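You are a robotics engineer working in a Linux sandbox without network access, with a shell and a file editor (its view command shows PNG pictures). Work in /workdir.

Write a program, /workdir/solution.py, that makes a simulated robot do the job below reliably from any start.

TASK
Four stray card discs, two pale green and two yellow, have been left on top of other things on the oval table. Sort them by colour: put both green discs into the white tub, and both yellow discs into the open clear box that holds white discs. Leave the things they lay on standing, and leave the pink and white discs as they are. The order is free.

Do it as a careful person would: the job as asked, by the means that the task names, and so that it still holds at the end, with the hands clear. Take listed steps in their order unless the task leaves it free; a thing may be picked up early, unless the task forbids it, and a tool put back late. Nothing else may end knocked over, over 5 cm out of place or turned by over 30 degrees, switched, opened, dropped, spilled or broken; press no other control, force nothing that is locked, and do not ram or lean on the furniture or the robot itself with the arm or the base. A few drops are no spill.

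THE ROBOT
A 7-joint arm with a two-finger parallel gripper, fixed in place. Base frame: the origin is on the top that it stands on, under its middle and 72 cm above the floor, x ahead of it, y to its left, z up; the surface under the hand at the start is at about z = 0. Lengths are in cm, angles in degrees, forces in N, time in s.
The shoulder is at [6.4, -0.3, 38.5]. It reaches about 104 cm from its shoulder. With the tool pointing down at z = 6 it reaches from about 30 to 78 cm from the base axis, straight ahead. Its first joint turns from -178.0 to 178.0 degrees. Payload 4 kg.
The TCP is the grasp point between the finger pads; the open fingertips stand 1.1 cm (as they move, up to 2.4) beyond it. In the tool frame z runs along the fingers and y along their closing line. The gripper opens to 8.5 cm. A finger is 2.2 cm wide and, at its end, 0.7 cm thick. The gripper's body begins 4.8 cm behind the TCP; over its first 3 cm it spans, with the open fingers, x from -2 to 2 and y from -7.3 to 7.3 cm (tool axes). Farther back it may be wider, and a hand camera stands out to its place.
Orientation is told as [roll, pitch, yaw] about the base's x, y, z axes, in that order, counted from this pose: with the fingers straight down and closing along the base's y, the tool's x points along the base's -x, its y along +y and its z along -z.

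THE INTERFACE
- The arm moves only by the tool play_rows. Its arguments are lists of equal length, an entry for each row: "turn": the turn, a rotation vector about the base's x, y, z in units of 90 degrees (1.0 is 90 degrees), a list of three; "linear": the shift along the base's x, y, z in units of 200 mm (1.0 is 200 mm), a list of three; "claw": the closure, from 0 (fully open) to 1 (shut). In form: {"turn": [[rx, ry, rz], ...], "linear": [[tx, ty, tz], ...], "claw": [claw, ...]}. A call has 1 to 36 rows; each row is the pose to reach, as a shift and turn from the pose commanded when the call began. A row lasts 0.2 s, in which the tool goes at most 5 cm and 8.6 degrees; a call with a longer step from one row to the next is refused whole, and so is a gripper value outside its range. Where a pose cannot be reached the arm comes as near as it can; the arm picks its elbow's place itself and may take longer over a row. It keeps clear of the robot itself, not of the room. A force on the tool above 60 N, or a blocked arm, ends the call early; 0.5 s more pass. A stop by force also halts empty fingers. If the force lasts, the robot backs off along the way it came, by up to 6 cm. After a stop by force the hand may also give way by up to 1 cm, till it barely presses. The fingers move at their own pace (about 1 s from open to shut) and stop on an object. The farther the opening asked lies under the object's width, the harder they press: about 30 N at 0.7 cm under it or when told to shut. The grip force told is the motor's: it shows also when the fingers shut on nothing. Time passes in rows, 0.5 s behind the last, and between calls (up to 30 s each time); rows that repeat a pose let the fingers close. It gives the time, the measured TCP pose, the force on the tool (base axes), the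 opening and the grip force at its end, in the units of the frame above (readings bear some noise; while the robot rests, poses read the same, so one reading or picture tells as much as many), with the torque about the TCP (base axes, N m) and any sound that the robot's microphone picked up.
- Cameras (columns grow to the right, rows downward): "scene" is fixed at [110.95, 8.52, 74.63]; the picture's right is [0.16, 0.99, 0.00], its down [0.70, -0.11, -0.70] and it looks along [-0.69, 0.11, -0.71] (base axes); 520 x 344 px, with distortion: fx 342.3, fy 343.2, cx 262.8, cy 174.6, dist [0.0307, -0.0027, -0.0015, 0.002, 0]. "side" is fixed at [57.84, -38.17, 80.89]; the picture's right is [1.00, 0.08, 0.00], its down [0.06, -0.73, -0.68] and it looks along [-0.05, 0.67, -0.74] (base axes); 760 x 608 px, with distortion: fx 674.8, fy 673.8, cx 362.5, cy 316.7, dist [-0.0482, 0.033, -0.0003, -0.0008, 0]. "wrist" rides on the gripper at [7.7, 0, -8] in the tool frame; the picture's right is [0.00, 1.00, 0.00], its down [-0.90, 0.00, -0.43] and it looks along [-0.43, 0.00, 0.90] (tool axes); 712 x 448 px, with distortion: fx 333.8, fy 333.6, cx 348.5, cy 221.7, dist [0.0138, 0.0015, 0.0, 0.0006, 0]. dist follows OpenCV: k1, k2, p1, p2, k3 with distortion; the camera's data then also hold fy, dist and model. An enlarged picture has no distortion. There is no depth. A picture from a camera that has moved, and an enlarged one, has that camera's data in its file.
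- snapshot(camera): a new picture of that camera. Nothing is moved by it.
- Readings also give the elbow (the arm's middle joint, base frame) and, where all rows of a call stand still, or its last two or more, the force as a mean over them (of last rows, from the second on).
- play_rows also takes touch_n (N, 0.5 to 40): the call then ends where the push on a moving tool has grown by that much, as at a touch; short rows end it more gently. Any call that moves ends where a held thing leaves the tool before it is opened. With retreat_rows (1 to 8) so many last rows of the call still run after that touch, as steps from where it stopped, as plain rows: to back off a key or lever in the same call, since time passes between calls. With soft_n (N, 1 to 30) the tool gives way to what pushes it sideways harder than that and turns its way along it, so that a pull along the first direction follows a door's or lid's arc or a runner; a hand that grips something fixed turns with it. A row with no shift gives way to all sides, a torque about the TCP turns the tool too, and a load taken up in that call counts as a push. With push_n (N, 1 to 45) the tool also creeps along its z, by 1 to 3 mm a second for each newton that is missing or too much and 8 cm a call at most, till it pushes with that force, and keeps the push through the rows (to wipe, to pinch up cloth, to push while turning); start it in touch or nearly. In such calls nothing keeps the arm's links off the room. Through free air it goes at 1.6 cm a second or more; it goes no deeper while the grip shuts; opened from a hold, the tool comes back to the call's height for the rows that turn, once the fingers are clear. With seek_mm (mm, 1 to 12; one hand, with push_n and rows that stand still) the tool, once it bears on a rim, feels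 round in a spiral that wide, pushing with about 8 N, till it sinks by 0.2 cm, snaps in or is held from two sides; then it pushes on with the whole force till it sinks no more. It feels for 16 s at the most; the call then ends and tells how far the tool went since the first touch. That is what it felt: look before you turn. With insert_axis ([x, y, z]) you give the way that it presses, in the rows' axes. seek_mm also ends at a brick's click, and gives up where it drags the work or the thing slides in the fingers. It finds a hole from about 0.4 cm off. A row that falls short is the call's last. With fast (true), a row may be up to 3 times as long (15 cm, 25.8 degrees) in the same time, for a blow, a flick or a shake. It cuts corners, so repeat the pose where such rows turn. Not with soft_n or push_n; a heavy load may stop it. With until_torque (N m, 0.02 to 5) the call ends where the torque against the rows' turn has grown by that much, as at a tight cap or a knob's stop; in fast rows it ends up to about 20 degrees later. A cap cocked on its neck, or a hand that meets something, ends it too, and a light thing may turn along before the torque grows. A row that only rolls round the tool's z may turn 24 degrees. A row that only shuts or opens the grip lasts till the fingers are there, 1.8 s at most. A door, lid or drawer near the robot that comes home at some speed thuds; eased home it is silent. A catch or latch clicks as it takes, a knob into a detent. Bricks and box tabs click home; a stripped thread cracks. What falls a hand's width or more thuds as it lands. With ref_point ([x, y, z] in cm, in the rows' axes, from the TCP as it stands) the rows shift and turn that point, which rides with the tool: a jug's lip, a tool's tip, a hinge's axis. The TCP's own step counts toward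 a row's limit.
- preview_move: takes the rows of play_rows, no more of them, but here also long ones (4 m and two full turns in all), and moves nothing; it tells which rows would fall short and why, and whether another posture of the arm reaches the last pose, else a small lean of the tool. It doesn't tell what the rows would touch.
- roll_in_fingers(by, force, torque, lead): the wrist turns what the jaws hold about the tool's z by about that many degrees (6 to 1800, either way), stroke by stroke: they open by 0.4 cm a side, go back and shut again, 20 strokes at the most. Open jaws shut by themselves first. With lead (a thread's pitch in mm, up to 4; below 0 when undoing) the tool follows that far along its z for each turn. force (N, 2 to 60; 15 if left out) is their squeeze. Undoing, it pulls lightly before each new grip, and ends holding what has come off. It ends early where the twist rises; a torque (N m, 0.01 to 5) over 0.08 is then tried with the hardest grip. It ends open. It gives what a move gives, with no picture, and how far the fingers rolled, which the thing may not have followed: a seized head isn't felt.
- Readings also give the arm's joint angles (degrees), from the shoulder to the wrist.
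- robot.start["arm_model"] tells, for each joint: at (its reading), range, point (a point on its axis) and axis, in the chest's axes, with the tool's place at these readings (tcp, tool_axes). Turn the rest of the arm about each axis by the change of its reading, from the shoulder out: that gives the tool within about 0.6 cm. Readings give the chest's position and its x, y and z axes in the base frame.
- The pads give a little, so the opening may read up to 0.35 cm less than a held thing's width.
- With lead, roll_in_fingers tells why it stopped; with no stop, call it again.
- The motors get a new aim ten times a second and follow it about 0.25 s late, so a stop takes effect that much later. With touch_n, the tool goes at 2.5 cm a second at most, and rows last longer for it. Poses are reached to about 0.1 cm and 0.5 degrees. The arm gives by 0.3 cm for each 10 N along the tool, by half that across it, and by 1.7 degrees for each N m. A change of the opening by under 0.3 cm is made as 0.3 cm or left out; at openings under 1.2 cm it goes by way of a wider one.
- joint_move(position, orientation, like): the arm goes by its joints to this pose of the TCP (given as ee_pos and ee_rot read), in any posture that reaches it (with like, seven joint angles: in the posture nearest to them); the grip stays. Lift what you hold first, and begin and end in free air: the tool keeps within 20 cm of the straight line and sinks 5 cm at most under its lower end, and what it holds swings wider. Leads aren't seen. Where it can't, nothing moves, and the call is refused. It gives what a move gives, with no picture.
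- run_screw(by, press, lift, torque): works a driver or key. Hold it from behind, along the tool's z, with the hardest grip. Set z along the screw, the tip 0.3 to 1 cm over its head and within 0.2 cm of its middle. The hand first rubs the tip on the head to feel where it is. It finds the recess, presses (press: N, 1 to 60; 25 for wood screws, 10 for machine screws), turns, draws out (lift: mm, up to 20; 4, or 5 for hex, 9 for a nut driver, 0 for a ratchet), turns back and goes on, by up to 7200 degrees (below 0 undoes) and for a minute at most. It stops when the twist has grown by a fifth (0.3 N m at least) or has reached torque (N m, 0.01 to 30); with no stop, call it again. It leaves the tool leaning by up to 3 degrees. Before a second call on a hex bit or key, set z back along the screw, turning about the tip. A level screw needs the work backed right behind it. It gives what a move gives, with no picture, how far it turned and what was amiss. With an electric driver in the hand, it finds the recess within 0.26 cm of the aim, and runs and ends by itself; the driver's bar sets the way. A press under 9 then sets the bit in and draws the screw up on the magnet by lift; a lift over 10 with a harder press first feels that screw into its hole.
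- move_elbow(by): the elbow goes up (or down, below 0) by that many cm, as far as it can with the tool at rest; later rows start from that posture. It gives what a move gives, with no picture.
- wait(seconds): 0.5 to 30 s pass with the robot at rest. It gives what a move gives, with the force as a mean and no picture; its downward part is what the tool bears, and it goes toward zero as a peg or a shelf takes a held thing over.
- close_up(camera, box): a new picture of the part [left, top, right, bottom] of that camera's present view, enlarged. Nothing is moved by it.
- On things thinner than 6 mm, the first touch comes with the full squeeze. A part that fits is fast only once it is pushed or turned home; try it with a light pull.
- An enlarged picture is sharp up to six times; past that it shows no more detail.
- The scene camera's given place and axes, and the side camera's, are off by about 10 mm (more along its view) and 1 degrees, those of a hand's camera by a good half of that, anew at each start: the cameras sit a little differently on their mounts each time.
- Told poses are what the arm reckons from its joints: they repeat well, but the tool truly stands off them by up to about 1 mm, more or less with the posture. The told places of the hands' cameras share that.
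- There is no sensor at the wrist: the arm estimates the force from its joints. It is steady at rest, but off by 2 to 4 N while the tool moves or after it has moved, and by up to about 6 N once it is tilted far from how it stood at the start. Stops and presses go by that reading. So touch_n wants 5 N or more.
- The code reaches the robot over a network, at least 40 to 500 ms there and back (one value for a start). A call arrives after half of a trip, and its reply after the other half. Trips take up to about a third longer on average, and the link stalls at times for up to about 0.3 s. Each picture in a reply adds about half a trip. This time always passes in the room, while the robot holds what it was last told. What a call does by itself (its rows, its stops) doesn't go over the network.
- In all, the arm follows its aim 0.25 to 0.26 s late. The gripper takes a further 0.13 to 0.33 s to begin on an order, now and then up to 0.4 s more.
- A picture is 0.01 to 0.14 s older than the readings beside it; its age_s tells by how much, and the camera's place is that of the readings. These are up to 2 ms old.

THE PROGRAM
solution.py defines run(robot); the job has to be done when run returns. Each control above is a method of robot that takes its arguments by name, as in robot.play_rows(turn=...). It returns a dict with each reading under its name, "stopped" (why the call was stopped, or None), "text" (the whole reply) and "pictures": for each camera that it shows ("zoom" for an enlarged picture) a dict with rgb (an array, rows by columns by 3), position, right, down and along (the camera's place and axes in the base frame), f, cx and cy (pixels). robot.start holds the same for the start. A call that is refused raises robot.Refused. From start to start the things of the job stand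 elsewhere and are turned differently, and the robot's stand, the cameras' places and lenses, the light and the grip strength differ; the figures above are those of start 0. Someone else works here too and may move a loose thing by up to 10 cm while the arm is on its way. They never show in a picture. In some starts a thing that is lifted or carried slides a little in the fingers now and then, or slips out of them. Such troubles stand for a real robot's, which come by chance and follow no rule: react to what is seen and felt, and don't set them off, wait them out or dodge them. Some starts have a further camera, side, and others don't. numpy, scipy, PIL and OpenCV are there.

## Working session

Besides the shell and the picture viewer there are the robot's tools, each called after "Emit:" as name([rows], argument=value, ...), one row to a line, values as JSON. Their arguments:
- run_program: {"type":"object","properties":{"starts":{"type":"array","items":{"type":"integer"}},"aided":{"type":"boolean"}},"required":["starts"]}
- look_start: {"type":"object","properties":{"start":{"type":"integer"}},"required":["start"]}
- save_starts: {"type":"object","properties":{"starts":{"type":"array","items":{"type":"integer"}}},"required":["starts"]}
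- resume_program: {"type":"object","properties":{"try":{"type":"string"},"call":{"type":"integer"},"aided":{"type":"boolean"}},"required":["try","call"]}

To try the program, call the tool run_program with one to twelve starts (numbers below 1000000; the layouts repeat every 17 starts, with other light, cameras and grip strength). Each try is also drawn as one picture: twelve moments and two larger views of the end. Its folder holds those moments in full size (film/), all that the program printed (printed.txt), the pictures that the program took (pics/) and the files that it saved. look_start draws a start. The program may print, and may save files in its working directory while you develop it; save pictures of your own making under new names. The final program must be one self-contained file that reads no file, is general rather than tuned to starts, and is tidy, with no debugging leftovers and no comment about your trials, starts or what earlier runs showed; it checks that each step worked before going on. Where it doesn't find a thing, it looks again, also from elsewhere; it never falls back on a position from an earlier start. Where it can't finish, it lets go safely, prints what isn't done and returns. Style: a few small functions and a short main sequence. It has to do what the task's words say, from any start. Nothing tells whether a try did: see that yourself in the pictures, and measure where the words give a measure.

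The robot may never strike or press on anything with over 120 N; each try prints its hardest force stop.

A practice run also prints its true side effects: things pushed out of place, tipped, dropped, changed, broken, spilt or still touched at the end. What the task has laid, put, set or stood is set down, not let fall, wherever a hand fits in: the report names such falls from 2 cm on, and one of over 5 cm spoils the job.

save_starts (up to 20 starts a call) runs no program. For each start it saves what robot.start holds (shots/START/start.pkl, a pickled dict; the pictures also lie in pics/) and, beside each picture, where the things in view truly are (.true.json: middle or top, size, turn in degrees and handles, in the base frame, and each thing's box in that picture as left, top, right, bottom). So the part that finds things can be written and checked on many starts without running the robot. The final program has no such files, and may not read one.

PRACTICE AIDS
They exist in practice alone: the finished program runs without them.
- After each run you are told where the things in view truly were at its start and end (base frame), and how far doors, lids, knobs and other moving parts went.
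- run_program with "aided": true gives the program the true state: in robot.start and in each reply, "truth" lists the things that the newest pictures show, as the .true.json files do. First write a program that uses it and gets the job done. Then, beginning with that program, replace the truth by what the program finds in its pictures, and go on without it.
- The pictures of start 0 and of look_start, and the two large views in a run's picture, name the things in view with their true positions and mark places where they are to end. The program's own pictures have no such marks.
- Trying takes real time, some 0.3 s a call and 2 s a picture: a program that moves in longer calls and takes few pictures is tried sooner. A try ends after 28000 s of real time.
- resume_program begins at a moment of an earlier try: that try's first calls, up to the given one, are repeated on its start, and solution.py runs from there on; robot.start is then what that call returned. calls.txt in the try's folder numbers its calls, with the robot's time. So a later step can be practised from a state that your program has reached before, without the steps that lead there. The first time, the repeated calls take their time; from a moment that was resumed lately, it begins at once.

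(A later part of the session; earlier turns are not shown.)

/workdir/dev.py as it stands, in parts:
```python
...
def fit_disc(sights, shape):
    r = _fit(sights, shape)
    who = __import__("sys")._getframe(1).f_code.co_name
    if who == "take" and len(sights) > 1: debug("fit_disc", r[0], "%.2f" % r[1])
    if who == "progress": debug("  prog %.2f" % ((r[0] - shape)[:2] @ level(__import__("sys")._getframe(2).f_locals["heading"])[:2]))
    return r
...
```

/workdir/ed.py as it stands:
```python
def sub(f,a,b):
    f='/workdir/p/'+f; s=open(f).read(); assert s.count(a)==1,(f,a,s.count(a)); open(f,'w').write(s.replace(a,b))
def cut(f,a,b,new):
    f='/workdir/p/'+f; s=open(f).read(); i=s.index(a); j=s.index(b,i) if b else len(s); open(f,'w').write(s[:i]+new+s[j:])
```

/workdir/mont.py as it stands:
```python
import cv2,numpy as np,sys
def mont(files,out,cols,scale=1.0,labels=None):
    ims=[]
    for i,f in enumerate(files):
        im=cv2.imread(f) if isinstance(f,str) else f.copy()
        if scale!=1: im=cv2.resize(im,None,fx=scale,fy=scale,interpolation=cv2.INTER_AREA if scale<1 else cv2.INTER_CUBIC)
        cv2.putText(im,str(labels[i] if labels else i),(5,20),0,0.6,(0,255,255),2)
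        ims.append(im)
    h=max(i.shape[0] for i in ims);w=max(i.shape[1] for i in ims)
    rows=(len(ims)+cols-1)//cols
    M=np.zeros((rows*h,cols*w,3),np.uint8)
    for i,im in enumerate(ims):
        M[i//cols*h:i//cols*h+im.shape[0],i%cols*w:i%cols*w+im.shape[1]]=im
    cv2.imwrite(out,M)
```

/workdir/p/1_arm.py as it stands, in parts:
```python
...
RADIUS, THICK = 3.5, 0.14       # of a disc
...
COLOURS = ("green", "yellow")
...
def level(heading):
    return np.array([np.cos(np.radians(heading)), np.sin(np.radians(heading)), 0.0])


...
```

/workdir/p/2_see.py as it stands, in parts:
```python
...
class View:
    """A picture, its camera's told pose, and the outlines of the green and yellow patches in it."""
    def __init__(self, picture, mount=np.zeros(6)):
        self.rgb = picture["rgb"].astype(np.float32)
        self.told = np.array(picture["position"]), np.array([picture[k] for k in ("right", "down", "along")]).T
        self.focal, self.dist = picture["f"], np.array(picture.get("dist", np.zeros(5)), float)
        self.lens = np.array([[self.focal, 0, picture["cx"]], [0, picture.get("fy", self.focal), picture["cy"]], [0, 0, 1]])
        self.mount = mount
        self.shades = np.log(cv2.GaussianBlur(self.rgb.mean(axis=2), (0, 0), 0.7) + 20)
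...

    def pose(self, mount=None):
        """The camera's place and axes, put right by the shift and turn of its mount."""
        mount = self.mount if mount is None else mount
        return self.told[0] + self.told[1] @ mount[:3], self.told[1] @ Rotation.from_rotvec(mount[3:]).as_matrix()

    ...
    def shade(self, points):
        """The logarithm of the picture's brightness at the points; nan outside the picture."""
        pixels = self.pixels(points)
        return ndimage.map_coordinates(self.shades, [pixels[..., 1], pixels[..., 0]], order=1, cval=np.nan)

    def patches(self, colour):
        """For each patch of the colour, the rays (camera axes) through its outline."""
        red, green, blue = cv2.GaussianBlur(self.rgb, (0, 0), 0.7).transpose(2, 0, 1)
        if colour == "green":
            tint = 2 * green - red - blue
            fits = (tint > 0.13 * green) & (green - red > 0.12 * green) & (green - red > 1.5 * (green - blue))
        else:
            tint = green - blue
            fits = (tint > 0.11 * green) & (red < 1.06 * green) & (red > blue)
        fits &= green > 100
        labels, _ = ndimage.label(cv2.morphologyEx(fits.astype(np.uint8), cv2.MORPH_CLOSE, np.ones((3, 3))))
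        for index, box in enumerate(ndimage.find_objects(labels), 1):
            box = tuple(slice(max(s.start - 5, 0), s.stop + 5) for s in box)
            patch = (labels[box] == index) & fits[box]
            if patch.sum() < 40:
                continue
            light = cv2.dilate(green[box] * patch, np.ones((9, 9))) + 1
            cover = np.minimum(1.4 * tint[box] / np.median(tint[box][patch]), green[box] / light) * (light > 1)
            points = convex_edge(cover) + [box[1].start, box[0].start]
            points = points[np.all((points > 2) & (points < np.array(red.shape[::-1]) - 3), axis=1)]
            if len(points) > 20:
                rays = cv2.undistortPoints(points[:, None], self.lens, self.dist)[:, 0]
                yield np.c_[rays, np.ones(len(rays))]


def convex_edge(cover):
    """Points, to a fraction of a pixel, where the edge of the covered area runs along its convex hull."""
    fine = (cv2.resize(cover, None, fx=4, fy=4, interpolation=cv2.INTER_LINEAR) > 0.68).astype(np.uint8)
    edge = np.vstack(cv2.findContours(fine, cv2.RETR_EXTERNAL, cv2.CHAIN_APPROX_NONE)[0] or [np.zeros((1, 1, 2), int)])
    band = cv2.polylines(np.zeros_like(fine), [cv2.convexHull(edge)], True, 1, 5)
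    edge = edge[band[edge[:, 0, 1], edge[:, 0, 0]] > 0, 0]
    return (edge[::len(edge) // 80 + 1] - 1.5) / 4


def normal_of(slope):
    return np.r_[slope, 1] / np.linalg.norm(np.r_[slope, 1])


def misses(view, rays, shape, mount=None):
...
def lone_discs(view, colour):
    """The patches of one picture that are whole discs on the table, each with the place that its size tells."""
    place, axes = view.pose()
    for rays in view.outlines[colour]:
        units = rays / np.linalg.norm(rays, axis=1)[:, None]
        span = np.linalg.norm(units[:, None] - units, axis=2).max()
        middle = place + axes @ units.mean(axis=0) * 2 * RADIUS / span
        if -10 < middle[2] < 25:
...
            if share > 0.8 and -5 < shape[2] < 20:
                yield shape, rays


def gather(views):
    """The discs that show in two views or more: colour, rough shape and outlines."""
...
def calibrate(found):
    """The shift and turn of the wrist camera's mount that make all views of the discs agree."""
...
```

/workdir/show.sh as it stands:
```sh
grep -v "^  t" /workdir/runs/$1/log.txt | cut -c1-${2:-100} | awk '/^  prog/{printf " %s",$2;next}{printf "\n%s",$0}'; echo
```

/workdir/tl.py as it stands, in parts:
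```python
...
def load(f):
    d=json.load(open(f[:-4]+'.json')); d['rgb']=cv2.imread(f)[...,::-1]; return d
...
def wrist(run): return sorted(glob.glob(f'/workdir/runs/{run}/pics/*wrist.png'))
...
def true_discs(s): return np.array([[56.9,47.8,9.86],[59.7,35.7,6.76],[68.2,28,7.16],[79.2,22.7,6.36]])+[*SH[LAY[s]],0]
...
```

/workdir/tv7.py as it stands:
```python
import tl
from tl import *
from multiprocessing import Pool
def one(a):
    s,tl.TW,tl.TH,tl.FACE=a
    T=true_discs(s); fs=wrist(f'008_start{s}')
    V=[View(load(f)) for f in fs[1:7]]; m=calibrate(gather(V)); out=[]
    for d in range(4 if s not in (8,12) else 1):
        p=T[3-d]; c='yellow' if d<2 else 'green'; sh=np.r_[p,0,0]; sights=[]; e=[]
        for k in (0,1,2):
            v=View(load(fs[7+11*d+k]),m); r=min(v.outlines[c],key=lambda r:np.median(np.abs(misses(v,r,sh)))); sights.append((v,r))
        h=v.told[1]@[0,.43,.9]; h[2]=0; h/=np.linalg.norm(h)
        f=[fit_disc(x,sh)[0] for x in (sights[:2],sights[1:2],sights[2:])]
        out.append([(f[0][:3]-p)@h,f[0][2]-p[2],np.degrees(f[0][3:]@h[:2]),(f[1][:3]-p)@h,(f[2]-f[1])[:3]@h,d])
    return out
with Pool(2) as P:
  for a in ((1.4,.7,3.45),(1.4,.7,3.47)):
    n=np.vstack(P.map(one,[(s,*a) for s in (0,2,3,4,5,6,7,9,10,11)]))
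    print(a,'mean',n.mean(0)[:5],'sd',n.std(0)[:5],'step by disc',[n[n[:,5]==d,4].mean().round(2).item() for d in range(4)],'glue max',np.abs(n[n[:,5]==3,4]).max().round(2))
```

```bash
cd /workdir && sh show.sh 013_start7 90 | grep -v "^fit \|plan_laying\|^survey\|shows_in"; sh show.sh 013_start8 90 | grep -v "^fit \|plan_laying\|shows_in" | head -24; grep -n -m1 -B6 -A6 "TROUBLE\|^take" runs/013_start8/log.txt | cut -c1-150;  grep -n -B5 -A7 -m2 "^take" runs/013_start8/log.txt | cut -c1-150 | tail -13; grep -n "refus" -B3 -A3 runs/013_start8/calls.txt | cut -c1-260
```

```text
calibrate [ 0.45  0.32 -0.74 -0.01 -0.01  0.01]
plan_pinch (28.93 90 [  3.2   44.85 -16.18 101.55  13.86 -13.72  94.26])
TRUTH [([72.1, 22.6, 6.3], 0)]
fit_disc [72.18 22.75  6.45  0.   -0.  ] 0.99 0.04 0.08
TRUTH [([72.3, 22.7, 6.3], 0)] 0.27
slide_under 0.57
TRUTH [([71.7, 22.3, 6.3], 0)]
fit_disc [71.53 22.39  6.52  0.01 -0.  ] 0.99 0.21 0.18 0.21 0.21 0.21 0.23
TRUTH [([71.8, 22.4, 6.3], 0)] 0.43
slide_under 1.59
take 1.59
TRUTH [([56.0, -3.6, 20.8], 75)]
feel False
plan_pinch (36.89 90 [  9.77  37.94 -15.18 117.21  13.84 -22.79  93.99])
TRUTH [([61.2, 27.9, 7.1], 0)]
fit_disc [61.12 28.03  7.29  0.01 -0.  ] 1.00 0.15
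TRUTH [([61.2, 28.0, 7.1], 0)] 0.23
TRUTH [([61.5, 28.2, 7.1], 0)] 0.61
slide_under 0.34
TRUTH [([60.8, 27.7, 7.1], 1)]
fit_disc [60.92 27.86  7.24 -0.01 -0.02] 1.00
TRUTH [([60.7, 27.6, 7.1], 4)] -0.11
TRUTH [([60.7, 27.6, 7.1], 3)] -0.15 -0.20 -0.19
TRUTH [([60.9, 27.7, 7.1], 3)] 0.11
slide_under 1.08
TRUTH [([60.6, 27.4, 7.0], 10)]
fit_disc [60.56 27.52  7.23 -0.13 -0.11] 0.97 0.11 0.12 0.15 0.09 0.11 0.11
TRUTH [([60.8, 27.5, 7.0], 10)] 0.31
slide_under 1.60
take 1.60
TRUTH [([56.3, -3.6, 21.5], 118)]
feel False
plan_pinch (57.48 90 [  3.96  40.44 -29.47 119.31  27.78 -20.16  97.64])
TRUTH [([52.7, 35.7, 6.7], 0)]
fit_disc [52.63 35.76  6.94  0.   -0.  ] 1.00 0.15 0.14
TRUTH [([52.8, 35.9, 6.7], 0)] 0.42
slide_under 0.53
TRUTH [([52.4, 35.4, 6.7], 0)]
fit_disc [52.45 35.47  6.9   0.   -0.  ] 1.00 0.06 0.06 0.07 0.06
TRUTH [([52.5, 35.5, 6.7], 0)] 0.22
slide_under 1.14
take 1.14
TRUTH [([28.7, 48.7, 20.5], 76)]
feel False
plan_pinch (57.43 270 [ 29.19  36.71 -17.81 110.44  14.41 -14.45 -87.03])
TRUTH [([49.9, 47.7, 9.8], 0)]
fit_disc [49.81 47.74  9.97  0.01 -0.  ] 1.00 0.05 0.07 0.05 0.06 0.11 0.12 0.12
slide_under 1.73
take 1.73
TRUTH [([29.8, 47.9, 21.1], 76)]
feel False

calibrate [-0.14 -0.2   0.32 -0.    0.   -0.  ]
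survey [53.36 44.26  9.95] [56.2  32.23  6.84] [75.62 19.16  6.41] [64.68 24.46  7.21]
plan_pinch (25.38 90 [ -0.08  46.76 -16.72  96.69  13.89 -10.64  94.48])
TRUTH [([75.7, 19.1, 6.3], 0)]
fit_disc [75.77 19.11  6.36 -0.    0.  ] 1.00 0.02 0.02
TRUTH [([75.9, 19.2, 6.3], 0)] 0.26
slide_under 0.57
TRUTH [([75.1, 18.8, 6.3], 0)]
fit_disc [75.05 18.83  6.42  0.    0.  ] 1.00 0.13 0.11 0.11 0.13 0.13 0.13
TRUTH [([75.3, 18.9, 6.3], 0)] 0.32
slide_under 1.61
take 1.61
TRUTH [([48.1, 9.6, 43.1], 90)]
TRUTH [([35.1, 15.1, 40.0], 90)]
TRUTH [([38.1, 28.7, 43.0], 90)]
survey [53.35 44.27  9.9 ] [56.19 32.25  6.82] [64.69 24.48  7.14]
plan_pinch (32.63 90 [  5.76  39.05 -15.44 113.95  13.88 -20.59  93.87])
TRUTH [([64.7, 24.4, 7.1], 0)]
fit_disc [64.81 24.41  7.18 -0.    0.  ] 1.00 0.01
TRUTH [([64.9, 24.5, 7.1], 0)] 0.25
slide_under 0.31
TRUTH [([64.0, 23.9, 7.1], 6)]
fit_disc [64.21 23.95  7.14 -0.06 -0.05] 0.98
48-  t90.5 [71.58 17.19  7.38] [-1.3, -1.9, -1.0] 2.6 [ -2.  83. -10. 104.  23. -81. 102.]
49-TRUTH [([75.3, 18.9, 6.3], 0)]
50-  prog 0.32
51-slide_under 1.61
52-  t93.1 [71.58 17.19  7.38] [0.0, -1.2, 1.4] 0.16 [ -2.  83. -10. 104.  24. -81. 102.]
53-  t95.8 [71.58 17.19 18.  ] [-0.1, -0.7, -2.8] 0.13 [ -3.  68. -12. 114.  21. -75. 101.]
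54:take 1.61
55-plan_laying ((([54.64 -2.55 25.  ] ) ([54.64 -2.55  9.06] ) ([58.4  -4.26  5.6 ] ) ([58.4  -4.26 24.  ] )) [  -7.45   41.91   -2.74   76.29   -2.82
56-  t98.4 [68.04 15.51 20.76] [-0.9, -1.1, -2.1] 0.13 [ -6.  64. -12. 122.  22. -79. 102.]
57-  t106.3 [46.23  9.29 47.02] [1.0, 0.1, -1.6] 0.13 [ 12.  -4.  -1. 104.   0.  55.   0.]
58-TRUTH [([48.1, 9.6, 43.1], 90)]
59-  t108.8 [32.64 13.84 43.46] [0.0, -1.0, -0.4] 0.13 [ 26. -28.   0. 132.  -1.  37.   2.]
60-TRUTH [([35.1, 15.1, 40.0], 90)]
100-TRUTH [([64.1, 24.0, 7.1], 9)]
101-  prog 0.01
102-slide_under 1.13
103-  t154.0 [60.57 21.62  7.91] [-1.2, -0.3, 1.0] 0.16 [  3.  85.  -7. 119.  27. -97. 107.]
104-  t156.5 [60.57 21.62 18.  ] [-0.2, -0.2, -2.1] 0.13 [  2.  69.  -9. 129.  24. -92. 106.]
105:take 1.13
106-plan_laying ((([58.65 -5.61 25.  ] ) ([58.65 -5.61  8.69] ) ([56.86 -3.16  5.79] ) ([56.86 -3.16 24.  ] )) [  31.13   34.62   34.83  103.72    8.6
107-  t164.4 [71.21 10.67 38.15] [-0.4, -0.9, -1.7] 0.13 [ 17.  27.  13. 116.  16. -30. -24.]
108-  t172.0 [58.65 -5.61 25.  ] [1.1, -0.3, -1.2] 0.13 [  33.   35.   37.  104.    6.   31. -152.]
109-TRUTH [([59.7, -7.4, 21.2], 118)]
110-fit clear box 0.70 [58.09 -5.42  5.83] [-0.77  0.64 -0.04] [0.03 0.1  0.99]
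111-  t181.5 [46.23  9.29 47.02] [0.2, 0.1, -1.9] 0.13 [ 19.  -4.   6. 104.   0.  55.  -1.]
112-TRUTH [([48.2, 9.6, 43.1], 90)]
```

```bash
cd /workdir && cat > tv8.py <<'E'
from tl import *
ang=np.linspace(0,2*np.pi,48,endpoint=False)
def ring(v,shape,r):
    P=np.c_[r*np.cos(ang),r*np.sin(ang)]; P=np.c_[P,-P@shape[3:]]+shape[:3]
    s=v.shade(P); return np.nanmedian(np.abs(s-np.roll(s,1))), np.nanmedian(s)-np.percentile(v.shades,99.5)
real=[];fake=[]
for run in ('011_start4','012_start4','012_start8','012_start12','013_start7','013_start8'):
    s=int(run.split('start')[1]); T=true_discs(s); fs=wrist(run); n=0
    for f in fs:
        d=load(f)
        if d['position'][2]<45: continue
        n+=1
        if n>7 and n%2: continue
        v=View(d)
        for c in COLOURS:
            for sh,r in lone_discs(v,c):
                share=fit_disc([(v,r)],sh)[1]
                ok=np.linalg.norm(T-sh[:3],axis=1).min()<1.6 or sh[2]<2.5
                (real if ok else fake).append([s,*sh[:3],share,len(r),*ring(v,sh,2.95)])
real=np.array(real);fake=np.array(fake); np.set_printoptions(precision=3)
print(len(real),np.percentile(real[:,4:],[0,5,50,95,100],axis=0)); print(real[np.argsort(-real[:,6])[:6]]); print(fake)
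E
python3 tv8.py
```

```text
288 [[ 0.803 41.     0.001 -0.956]
 [ 0.89  61.35   0.001 -0.453]
 [ 1.    75.     0.004 -0.043]
 [ 1.    80.     0.036 -0.004]
 [ 1.    80.     0.07   0.003]]
[[ 4.    33.356 66.461 -4.866  0.803 61.     0.07  -0.943]
 [ 4.    61.318 27.169  8.2    0.963 80.     0.061 -0.45 ]
 [ 4.    60.858 28.157  7.85   0.957 69.     0.055 -0.405]
 [ 8.    64.363 24.047  5.823  0.947 75.     0.045 -0.46 ]
 [ 4.    60.866 28.181  7.8    0.938 80.     0.045 -0.393]
 [ 8.    63.593 24.571  7.43   0.957 70.     0.043 -0.433]]
[[ 4.    48.315 46.942 13.708  0.851 74.     0.005 -0.019]
 [ 4.    53.031 35.319  8.626  1.    77.     0.002 -0.008]
 [ 4.    44.873 70.501  3.387  0.98  49.     0.068 -0.975]
 [ 4.    43.864 59.208  7.602  0.814 70.     0.047 -0.859]
 [ 4.    48.014 46.675 14.464  0.873 79.     0.012 -0.022]
 [ 4.    52.722 35.01   9.733  1.    79.     0.001 -0.011]
 [ 4.    44.175 62.46  12.152  0.87  54.     0.092 -0.978]
 [ 4.    43.728 56.74  10.35   0.812 80.     0.084 -0.823]
 [ 4.    65.387 43.105 11.181  0.822 73.     0.108 -0.818]
 [ 4.    59.594 28.842  8.023  0.921 76.     0.058 -0.457]
 [ 4.    61.065 26.264  7.782  0.959 73.     0.05  -0.426]
 [ 4.    61.597 44.261 12.446  0.857 63.     0.076 -0.914]
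 [ 4.    44.659 66.168  8.18   0.929 56.     0.098 -0.909]
 [ 4.    59.65  28.992  8.156  0.935 77.     0.069 -0.437]
 [ 4.    57.585 21.581 11.629  0.864 66.     0.013 -0.931]
 [ 4.    60.941 26.021  8.401  0.937 79.     0.043 -0.487]
 [ 4.    61.423 50.443 11.301  0.897 78.     0.113 -0.861]
 [ 4.    40.296 63.08   7.905  0.825 63.     0.097 -1.002]
 [ 4.    41.427 62.64  12.957  0.824 51.     0.187 -0.758]
 [ 4.    60.375 27.294  8.433  0.95  80.     0.049 -0.415]
 [ 4.    60.868 26.992  9.079  0.875 72.     0.047 -0.442]
 [ 4.    29.417 42.918 12.293  0.948 77.     0.016 -0.292]
 [ 8.    54.883 -1.953  7.376  1.    73.     0.012 -0.228]
 [ 8.    54.9   -1.927  7.491  1.    73.     0.008 -0.229]
 [12.    60.909 29.017  4.703  0.869 61.     0.054 -0.646]
 [12.    27.85  47.442  2.803  1.    70.     0.013 -0.341]
 [ 7.    72.124 23.018  4.789  1.    73.     0.006 -0.023]
 [ 7.    73.522 23.168  4.62   1.    74.     0.003 -0.039]
 [ 7.    60.02  47.547 10.766  0.869 61.     0.074 -0.65 ]
 [ 7.    55.26  -0.764  4.699  1.    70.     0.012 -0.25 ]
 [ 7.    55.237 -0.756  4.727  1.    70.     0.012 -0.249]
 [ 7.    29.127 45.366  7.151  1.    70.     0.011 -0.287]
 [ 8.    63.222 24.785  8.166  0.987 76.     0.035 -0.483]
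 [ 8.    62.719 23.704  8.368  0.843 70.     0.049 -0.596]
 [ 8.    63.234 23.92   7.768  0.875 80.     0.041 -0.496]]
```

```bash
cd /workdir && cp p/2_see.py /tmp/2_see_old.py && cat > tv9.py <<'E'
from tl import *
for run in ('012_start4','012_start8','013_start7','012_start12'):
    s=int(run.split('start')[1]); T=true_discs(s); V=[View(load(f)) for f in wrist(run)[1:8]]; F=gather(V); m=calibrate(F); E=[]
    for v in V:
        v.mount=m
        for c in COLOURS:
            for sh,r in lone_discs(v,c): E.append((sh[:3]-T[np.argmin(np.linalg.norm(T[:,:2]-sh[:2],axis=1))])@v.pose()[1][:,2])
    print(run,[len(f[2]) for f in F],len(E),np.percentile(E,[0,10,50,90,100]),'multi',np.array([np.linalg.norm(T-fit_disc(f[2],f[1])[0][:3],axis=1).min() for f in F]))
E
python3 tv9.py; python3 - <<'E'
from ed import *
cut('2_see.py',"        for index, box in enumerate","def normal_of",'''        for index, box in enumerate(ndimage.find_objects(labels), 1):
            patch = labels[box] == index
            if patch.sum() >= 40:
                points = edge_points(self.rgb, patch, [box[1].start, box[0].start])
                points = points[np.all((points > 3) & (points < np.array(red.shape[::-1]) - 4), axis=1)]
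                if len(points) > 20:
                    rays = cv2.undistortPoints(points[:, None], self.lens, self.dist)[:, 0]
                    yield np.c_[rays, np.ones(len(rays))]


def edge_points(rgb, patch, corner):
    """Where the colour changes fastest across the convex stretches of a patch's border, to a fraction of a pixel."""
    patch = patch.astype(np.uint8)
    border = max(cv2.findContours(patch, cv2.RETR_EXTERNAL, cv2.CHAIN_APPROX_NONE)[0], key=len)
    band = cv2.polylines(np.zeros_like(patch), [cv2.convexHull(border)], True, 1, 3)
    border = border[:, 0]
    along = ndimage.gaussian_filter1d(border.astype(float), 3, axis=0, order=1, mode="wrap")
    outward = along[:, ::-1] * [-1, 1] / (np.linalg.norm(along, axis=1)[:, None] + 1e-9)
    keep = np.flatnonzero(band[border[:, 1], border[:, 0]])
    keep = keep[::len(keep) // 80 + 1]
    lines = (border[keep, None] + corner + outward[keep, None] * np.arange(-5, 3, 0.125)[:, None]).astype(np.float32)
    colours = cv2.remap(rgb, lines[..., 0], lines[..., 1], cv2.INTER_LINEAR)
    change = ndimage.gaussian_filter1d(colours, 5, axis=1, order=1, mode="nearest")
    return lines[np.arange(len(keep)), np.linalg.norm(change, axis=2).argmax(axis=1)].astype(float)


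''')
sub('2_see.py','''            if share > 0.8 and -5 < shape[2] < 20:''','''            ring = 0.85 * RADIUS * np.array([level(angle)[:2] for angle in range(0, 360, 8)])
            shades = np.nan_to_num(view.shade(shape[:3] + np.c_[ring, -ring @ shape[3:]]))
            plain = np.median(np.abs(np.diff(shades))) < 0.025 and np.median(shades) > view.brightest - 0.7
            if plain and share > 0.7 and -5 < shape[2] < 20:''')
sub('2_see.py',"        self.outlines = {","        self.brightest = np.percentile(self.shades, 99.5)\n        self.outlines = {")
E
python3 tv9.py; sed -i 's/for a in ((1.4,.7,3.45),.*/for a in ((1.4,.7,3.45),(1.4,.7,3.48)):/' tv7.py;  OMP_NUM_THREADS=1 python3 tv7.py
```

```text
012_start4 [5, 5, 7, 6] 24 [-0.78 -0.2   0.13  0.4   0.46] multi [0.13 0.14 0.11 0.12]
012_start8 [6, 7, 7, 7] 27 [-0.17 -0.01  0.15  0.46  1.55] multi [0.07 0.11 0.08 0.04]
013_start7 [5, 5, 7, 6] 23 [-0.4  -0.22 -0.04  0.4   1.08] multi [0.15 0.19 0.08 0.09]
012_start12 [6, 7, 6, 7] 26 [0.14 0.18 0.37 0.73 0.86] multi [0.08 0.02 0.15 0.1 ]
012_start4 [4, 5, 7, 5] 21 [-0.37 -0.34 -0.05  0.13  0.21] multi [0.11 0.08 0.12 0.13]
012_start8 [6, 7, 6, 7] 26 [-0.52 -0.41 -0.13  0.11  0.31] multi [0.09 0.1  0.15 0.07]
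013_start7 [5, 5, 7, 5] 22 [-0.92 -0.79 -0.37 -0.12 -0.04] multi [0.16 0.13 0.12 0.14]
012_start12 [6, 7, 6, 7] 26 [-0.2  -0.12  0.02  0.19  0.38] multi [0.09 0.03 0.13 0.1 ]
(1.4, 0.7, 3.45) mean [-0.05  0.06 -0.12 -0.01  0.02] sd [0.08 0.05 0.18 0.06 0.05] step by disc [0.02, 0.08, 0.03, -0.05] glue max 0.15
(1.4, 0.7, 3.48) mean [-0.06  0.06  0.01  0.09  0.01] sd [0.08 0.05 0.18 0.06 0.06] step by disc [0.0, 0.07, 0.02, -0.06] glue max 0.16
```

```bash
cd /workdir && ls && cat build.sh ed.py show.sh && wc -l p/* && cat p/1_arm.py p/2_see.py
```

```text
base.py
build.sh
dev.py
e1.py
e2.py
e3.py
e4.py
ed.py
hand.py
kin.py
lastlog.sh
m1.png
m2.png
m3.png
m4.png
m5.png
mont.py
p
pics
runs
shots
show.sh
solution.py
src
start0
t1.py
t2.py
t3.py
tl.py
tv1.py
tv2.py
tv3.py
tv4.py
tv5.py
tv6.py
tv7.py
tv8.py
tv9.py
cd /workdir; if [ "$1" = final ]; then cat p/[1-9]*.py > solution.py; else cat p/[1-9]*.py dev.py $1 > solution.py; fi; python3 -m pyflakes solution.py 2>/dev/null | head; python3 -c "import ast;ast.parse(open('/workdir/solution.py').read())"; wc -l solution.py
def sub(f,a,b):
    f='/workdir/p/'+f; s=open(f).read(); assert s.count(a)==1,(f,a,s.count(a)); open(f,'w').write(s.replace(a,b))
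def cut(f,a,b,new):
    f='/workdir/p/'+f; s=open(f).read(); i=s.index(a); j=s.index(b,i) if b else len(s); open(f,'w').write(s[:i]+new+s[j:])
grep -v "^  t" /workdir/runs/$1/log.txt | cut -c1-${2:-100} | awk '/^  prog/{printf " %s",$2;next}{printf "\n%s",$0}'; echo
  165 p/1_arm.py
  137 p/2_see.py
  160 p/3_scene.py
   74 p/4_clear.py
   78 p/5_take.py
   57 p/6_lay.py
   18 p/9_run.py
  689 total
"""Sort the stray card discs: green ones into the white tub, yellow ones into the clear box.

A disc is pinched by its faces where it overhangs the thing it lies on, stood on its edge in its
bin and then let down flat along a finger. Lengths are in cm, angles in degrees.
"""
import itertools
from collections import namedtuple

import cv2
import numpy as np
from scipy import ndimage
from scipy.optimize import least_squares, minimize
from scipy.spatial.transform import Rotation

RADIUS, THICK = 3.5, 0.14       # of a disc
FACE = 3.45                     # the radius of a disc's face, inside its bevel
TIP = 2.4                       # the nearly shut fingertips stand this far beyond the TCP
OPEN = 2.6                      # finger opening for taking and leaving a disc
DIP = 11                        # the fingers point this far below the level when they take a disc
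DEEP, DRAW = 1.8, 0.8           # the depth of a good grip; how far a disc may be drawn off its support's middle
COLOURS = ("green", "yellow")
UP = np.array([0.0, 0.0, 1.0])
DOWN = np.diag([-1.0, 1.0, -1.0])


class Trouble(Exception):
    """A step did not work."""


# ---------------------------------------------------------------- the arm

def turn(axis, angle):
    return Rotation.from_rotvec(np.radians(angle) * np.asarray(axis, float)).as_matrix()


def level(heading):
    return np.array([np.cos(np.radians(heading)), np.sin(np.radians(heading)), 0.0])


def tool_axes(heading, dip, roll):
    """Fingers toward heading, dip below the level; at roll 90 or 270 one lies above the other."""
    return turn(UP, heading) @ turn([0, 1, 0], dip - 90) @ DOWN @ turn(UP, roll)


def pose_of(reading):
    axes = Rotation.from_euler("xyz", reading["ee_rot"], degrees=True).as_matrix() @ DOWN
    return np.array(reading["ee_pos"], float), axes


def between(a, b, step, angle=7.0):
    """Poses from a (left out) to b, at most step and angle apart."""
    spin = Rotation.from_matrix(b[1] @ a[1].T).as_rotvec()
    n = int(np.ceil(max(np.linalg.norm(b[0] - a[0]) / step, np.degrees(np.linalg.norm(spin)) / angle, 1)))
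    return [(a[0] + (b[0] - a[0]) * t, Rotation.from_rotvec(spin * t).as_matrix() @ a[1])
            for t in np.arange(1, n + 1) / n]


class Arm:
    def __init__(self, robot):
        self.robot, self.reading = robot, robot.start
        self.pose, self.gap = pose_of(robot.start), robot.start["finger_gap"]
        model = robot.start["arm_model"]
        chest, origin = np.array(robot.start["chest axes"]), np.array(robot.start["chest position"])
        self.zero, self.limits = np.array(model["at"]), np.array(model["range"]).T
        self.pivots, self.axes = model["point"] @ chest + origin, model["axis"] @ chest
        self.home = model["tcp"] @ chest + origin, (model["tool_axes"] @ chest).T

    @property
    def joints(self):
        return np.array(self.reading["joint angles"], float)

    def bearing(self, point):
        return np.degrees(np.arctan2(*(point - self.pivots[0])[1::-1]))

    def forward(self, joints):
        """The tool's pose, and a point on each joint's axis with that axis."""
        spin, shift, pivots, axes = np.eye(3), np.zeros(3), [], []
        turns = Rotation.from_rotvec(self.axes * np.radians(joints - self.zero)[:, None]).as_matrix()
        for own, pivot, axis in zip(turns, self.pivots, self.axes):
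            pivots.append(spin @ pivot + shift)
            axes.append(spin @ axis)
            shift, spin = shift + spin @ (pivot - own @ pivot), spin @ own
        return (spin @ self.home[0] + shift, spin @ self.home[1]), np.array(pivots), np.array(axes)

    def inverse(self, pose, joints):
        """Joint angles near the given ones that reach the pose well inside their limits, or None."""
        low, high = self.limits[0] + 4, self.limits[1] - 4
        for _ in range(50):
            (place, axes), pivots, spins = self.forward(joints)
            error = np.r_[pose[0] - place, 30 * Rotation.from_matrix(pose[1] @ axes.T).as_rotvec()]
            if np.linalg.norm(error) < 0.05:
                return joints
            error *= min(1, 15 / np.linalg.norm(error))
            jacobian = np.vstack([np.cross(spins, place - pivots).T, 30 * spins.T])
            for _ in range(2):
                step = np.degrees(jacobian.T @ np.linalg.solve(jacobian @ jacobian.T + np.eye(6), error))
                jacobian = jacobian * ((joints + step > low) & (joints + step < high))
            joints = np.clip(joints + step, low, high)
        return None

    def posture(self, pose):
        """Elbow-up joint angles for the pose, or None."""
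        wrist = pose[0] - 31 * pose[1][:, 2]
        dip = np.degrees(np.arcsin(np.clip(-pose[1][2, 2], -1, 1)))
        for twist in (0, 60, -60):
            seed = np.array([self.bearing(wrist), 65 - 0.7 * (wrist[2] - 20), 0, 105, twist, 1.6 * dip - 90, 0])
            axes = self.forward(seed)[0][1]
            seed[6] = -np.degrees(Rotation.from_matrix(axes.T @ pose[1]).as_rotvec()[2])
            joints = self.inverse(pose, np.clip(seed, *self.limits))
            if joints is not None and abs(joints[2]) < 50:
                return joints
        return None

    def glide(self, *poses, step=3.0, gap=None, rest=1, **options):
        """Move in straight lines through the poses."""
        self.gap = self.gap if gap is None else gap
        rows = [self.pose]
        for pose in poses:
            rows += between(rows[-1], pose, step)
        rows = rows[1:] + rows[-1:] * rest
        for first in range(0, len(rows), 36):
            part, (place, axes) = rows[first:first + 36], self.pose
            self.reading = self.robot.play_rows(
                turn=[(Rotation.from_matrix(a @ axes.T).as_rotvec() / (np.pi / 2)).tolist() for _, a in part],
                linear=[((p - place) / 20).tolist() for p, _ in part],
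                claw=[float(np.clip(1 - self.gap / 8.5, 0, 1))] * len(part), **options)
            self.arrive(part[-1])

    def shift(self, *offsets, **options):
        """Move through places that lie so far from the present one."""
        self.glide(*((self.pose[0] + offset, self.pose[1]) for offset in offsets), **options)

    def feel(self, pose, force=8):
        """Move slowly toward the pose. Tells whether a touch ended the move."""
        try:
            self.glide(pose, step=0.3, touch_n=force)
        except Trouble:
            return True
        return False

    def grip(self, gap):
        self.glide(gap=gap, rest=4)

    def swing(self, pose, joints):
        """Move by the joints."""
        angles = Rotation.from_matrix(pose[1] @ DOWN).as_euler("xyz", degrees=True)
        try:
            self.reading = self.robot.joint_move(position=pose[0].tolist(), orientation=angles.tolist(),
                                                 like=joints.tolist())
        except self.robot.Refused as refusal:
            raise Trouble(f"the arm refused a move ({refusal})")
        self.arrive(pose)

    def arrive(self, pose):
        reached = pose_of(self.reading)
        if self.reading["stopped"] or np.linalg.norm(reached[0] - pose[0]) > 1:
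            self.pose = reached
            raise Trouble(f"the arm stopped short ({self.reading['stopped']})")
        self.pose = pose

    def holds(self):
        """Whether the shut fingers have a card between them."""
        return self.gap == 0 and 0.05 < self.reading["finger_gap"] < 0.5


# ---------------------------------------------------------------- seeing

class View:
    """A picture, its camera's told pose, and the outlines of the green and yellow patches in it."""

    def __init__(self, picture, mount=np.zeros(6)):
        self.rgb = picture["rgb"].astype(np.float32)
        self.told = np.array(picture["position"]), np.array([picture[k] for k in ("right", "down", "along")]).T
        self.focal, self.dist = picture["f"], np.array(picture.get("dist", np.zeros(5)), float)
        self.lens = np.array([[self.focal, 0, picture["cx"]], [0, picture.get("fy", self.focal), picture["cy"]], [0, 0, 1]])
        self.mount = mount
        self.shades = np.log(cv2.GaussianBlur(self.rgb.mean(axis=2), (0, 0), 0.7) + 20)
        self.brightest = np.percentile(self.shades, 99.5)
        self.outlines = {colour: list(self.patches(colour)) for colour in COLOURS}

    def pose(self, mount=None):
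        """The camera's place and axes, put right by the shift and turn of its mount."""
        mount = self.mount if mount is None else mount
        return self.told[0] + self.told[1] @ mount[:3], self.told[1] @ Rotation.from_rotvec(mount[3:]).as_matrix()

    def pixels(self, points):
        place, axes = self.pose()
        local = (points - place) @ axes
        flat = local[..., :2] / np.maximum(local[..., 2:], 1e-3)
        spread = np.minimum(np.sum(flat ** 2, axis=-1, keepdims=True), 4)
        return flat * (1 + self.dist[0] * spread + self.dist[1] * spread ** 2) * self.lens.diagonal()[:2] + self.lens[:2, 2]

    def shade(self, points):
        """The logarithm of the picture's brightness at the points; nan outside the picture."""
        pixels = self.pixels(points)
        return ndimage.map_coordinates(self.shades, [pixels[..., 1], pixels[..., 0]], order=1, cval=np.nan)

    def patches(self, colour):
        """For each patch of the colour, the rays (camera axes) through its outline."""
        red, green, blue = cv2.GaussianBlur(self.rgb, (0, 0), 0.7).transpose(2, 0, 1)
        if colour == "green":
            tint = 2 * green - red - blue
            fits = (tint > 0.13 * green) & (green - red > 0.12 * green) & (green - red > 1.5 * (green - blue))
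        else:
            tint = green - blue
            fits = (tint > 0.11 * green) & (red < 1.06 * green) & (red > blue)
        fits &= green > 100
        labels, _ = ndimage.label(cv2.morphologyEx(fits.astype(np.uint8), cv2.MORPH_CLOSE, np.ones((3, 3))))
        for index, box in enumerate(ndimage.find_objects(labels), 1):
            patch = labels[box] == index
            if patch.sum() >= 40:
                points = edge_points(self.rgb, patch, [box[1].start, box[0].start])
                points = points[np.all((points > 3) & (points < np.array(red.shape[::-1]) - 4), axis=1)]
                if len(points) > 20:
                    rays = cv2.undistortPoints(points[:, None], self.lens, self.dist)[:, 0]
                    yield np.c_[rays, np.ones(len(rays))]


def edge_points(rgb, patch, corner):
    """Where the colour changes fastest across the convex stretches of a patch's border, to a fraction of a pixel."""
    patch = patch.astype(np.uint8)
    border = max(cv2.findContours(patch, cv2.RETR_EXTERNAL, cv2.CHAIN_APPROX_NONE)[0], key=len)
    band = cv2.polylines(np.zeros_like(patch), [cv2.convexHull(border)], True, 1, 3)
    border = border[:, 0]
    along = ndimage.gaussian_filter1d(border.astype(float), 3, axis=0, order=1, mode="wrap")
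    outward = along[:, ::-1] * [-1, 1] / (np.linalg.norm(along, axis=1)[:, None] + 1e-9)
    keep = np.flatnonzero(band[border[:, 1], border[:, 0]])
    keep = keep[::len(keep) // 80 + 1]
    lines = (border[keep, None] + corner + outward[keep, None] * np.arange(-5, 3, 0.125)[:, None]).astype(np.float32)
    colours = cv2.remap(rgb, lines[..., 0], lines[..., 1], cv2.INTER_LINEAR)
    change = ndimage.gaussian_filter1d(colours, 5, axis=1, order=1, mode="nearest")
    return lines[np.arange(len(keep)), np.linalg.norm(change, axis=2).argmax(axis=1)].astype(float)


def normal_of(slope):
    return np.r_[slope, 1] / np.linalg.norm(np.r_[slope, 1])


def misses(view, rays, shape, mount=None):
    """How many pixels the rays pass outside a disc; shape holds the middle of its top face and its slope."""
    place, axes = view.pose(mount)
    middle, normal = (shape[:3] - place) @ axes, normal_of(shape[3:]) @ axes
    height, mixed = middle @ normal, np.outer(normal, middle)
    cone = height ** 2 * np.eye(3) - height * (mixed + mixed.T)
    slope = rays @ (cone + (middle @ middle - FACE ** 2) * np.outer(normal, normal))
    return view.focal * np.sum(slope * rays, axis=1) / (2 * np.linalg.norm(slope[:, :2], axis=1) + 1e-9)


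def fit_disc(sights, shape):
    """The disc that fits outlines from one or more views, and the share of their points that lie on it."""
    def errors(x):
        return np.concatenate([misses(view, rays, x) for view, rays in sights])

    for scale in (3, 0.5):
        shape = least_squares(lambda x: np.r_[errors(x), 10 * x[3:]], shape, loss="cauchy", f_scale=scale,
                              max_nfev=40).x
    return shape, np.mean(np.abs(errors(shape)) < 1.2)


def lone_discs(view, colour):
    """The patches of one picture that are whole discs on the table, each with the place that its size tells."""
    place, axes = view.pose()
    for rays in view.outlines[colour]:
        units = rays / np.linalg.norm(rays, axis=1)[:, None]
        span = np.linalg.norm(units[:, None] - units, axis=2).max()
        middle = place + axes @ units.mean(axis=0) * 2 * RADIUS / span
        if -10 < middle[2] < 25:
            shape, share = fit_disc([(view, rays)], np.r_[middle, 0, 0])
            ring = 0.85 * RADIUS * np.array([level(angle)[:2] for angle in range(0, 360, 8)])
            shades = np.nan_to_num(view.shade(shape[:3] + np.c_[ring, -ring @ shape[3:]]))
            plain = np.median(np.abs(np.diff(shades))) < 0.025 and np.median(shades) > view.brightest - 0.7
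            if plain and share > 0.7 and -5 < shape[2] < 20:
                yield shape, rays


def gather(views):
    """The discs that show in two views or more: colour, rough shape and outlines."""
    found = []
    for view, colour in itertools.product(views, COLOURS):
        for shape, rays in lone_discs(view, colour):
            same = [f for f in found if f[0] == colour and np.linalg.norm(f[1][:3] - shape[:3]) < 4]
            if same:
                same[0][2].append((view, rays))
            else:
                found.append((colour, shape, [(view, rays)]))
    return [f for f in found if len(f[2]) > 1]


def calibrate(found):
    """The shift and turn of the wrist camera's mount that make all views of the discs agree."""
    def errors(x):
        mount, blur, shapes = x[:6], x[6], x[7:].reshape(-1, 5)
        gaps = [misses(view, rays, shape, mount) - blur
                for shape, (_, _, sights) in zip(shapes, found) for view, rays in sights]
        return np.r_[np.concatenate(gaps), mount * [0.5, 0.5, 0.5, 25, 25, 25], blur, 20 * shapes[:, 3:].ravel()]

    x = np.r_[np.zeros(7), np.ravel([shape for _, shape, _ in found])]
    for loss, scale in (("soft_l1", 3), ("cauchy", 0.4)):
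        x = least_squares(errors, x, loss=loss, f_scale=scale, x_scale="jac", max_nfev=60).x
    return x[:6]
```

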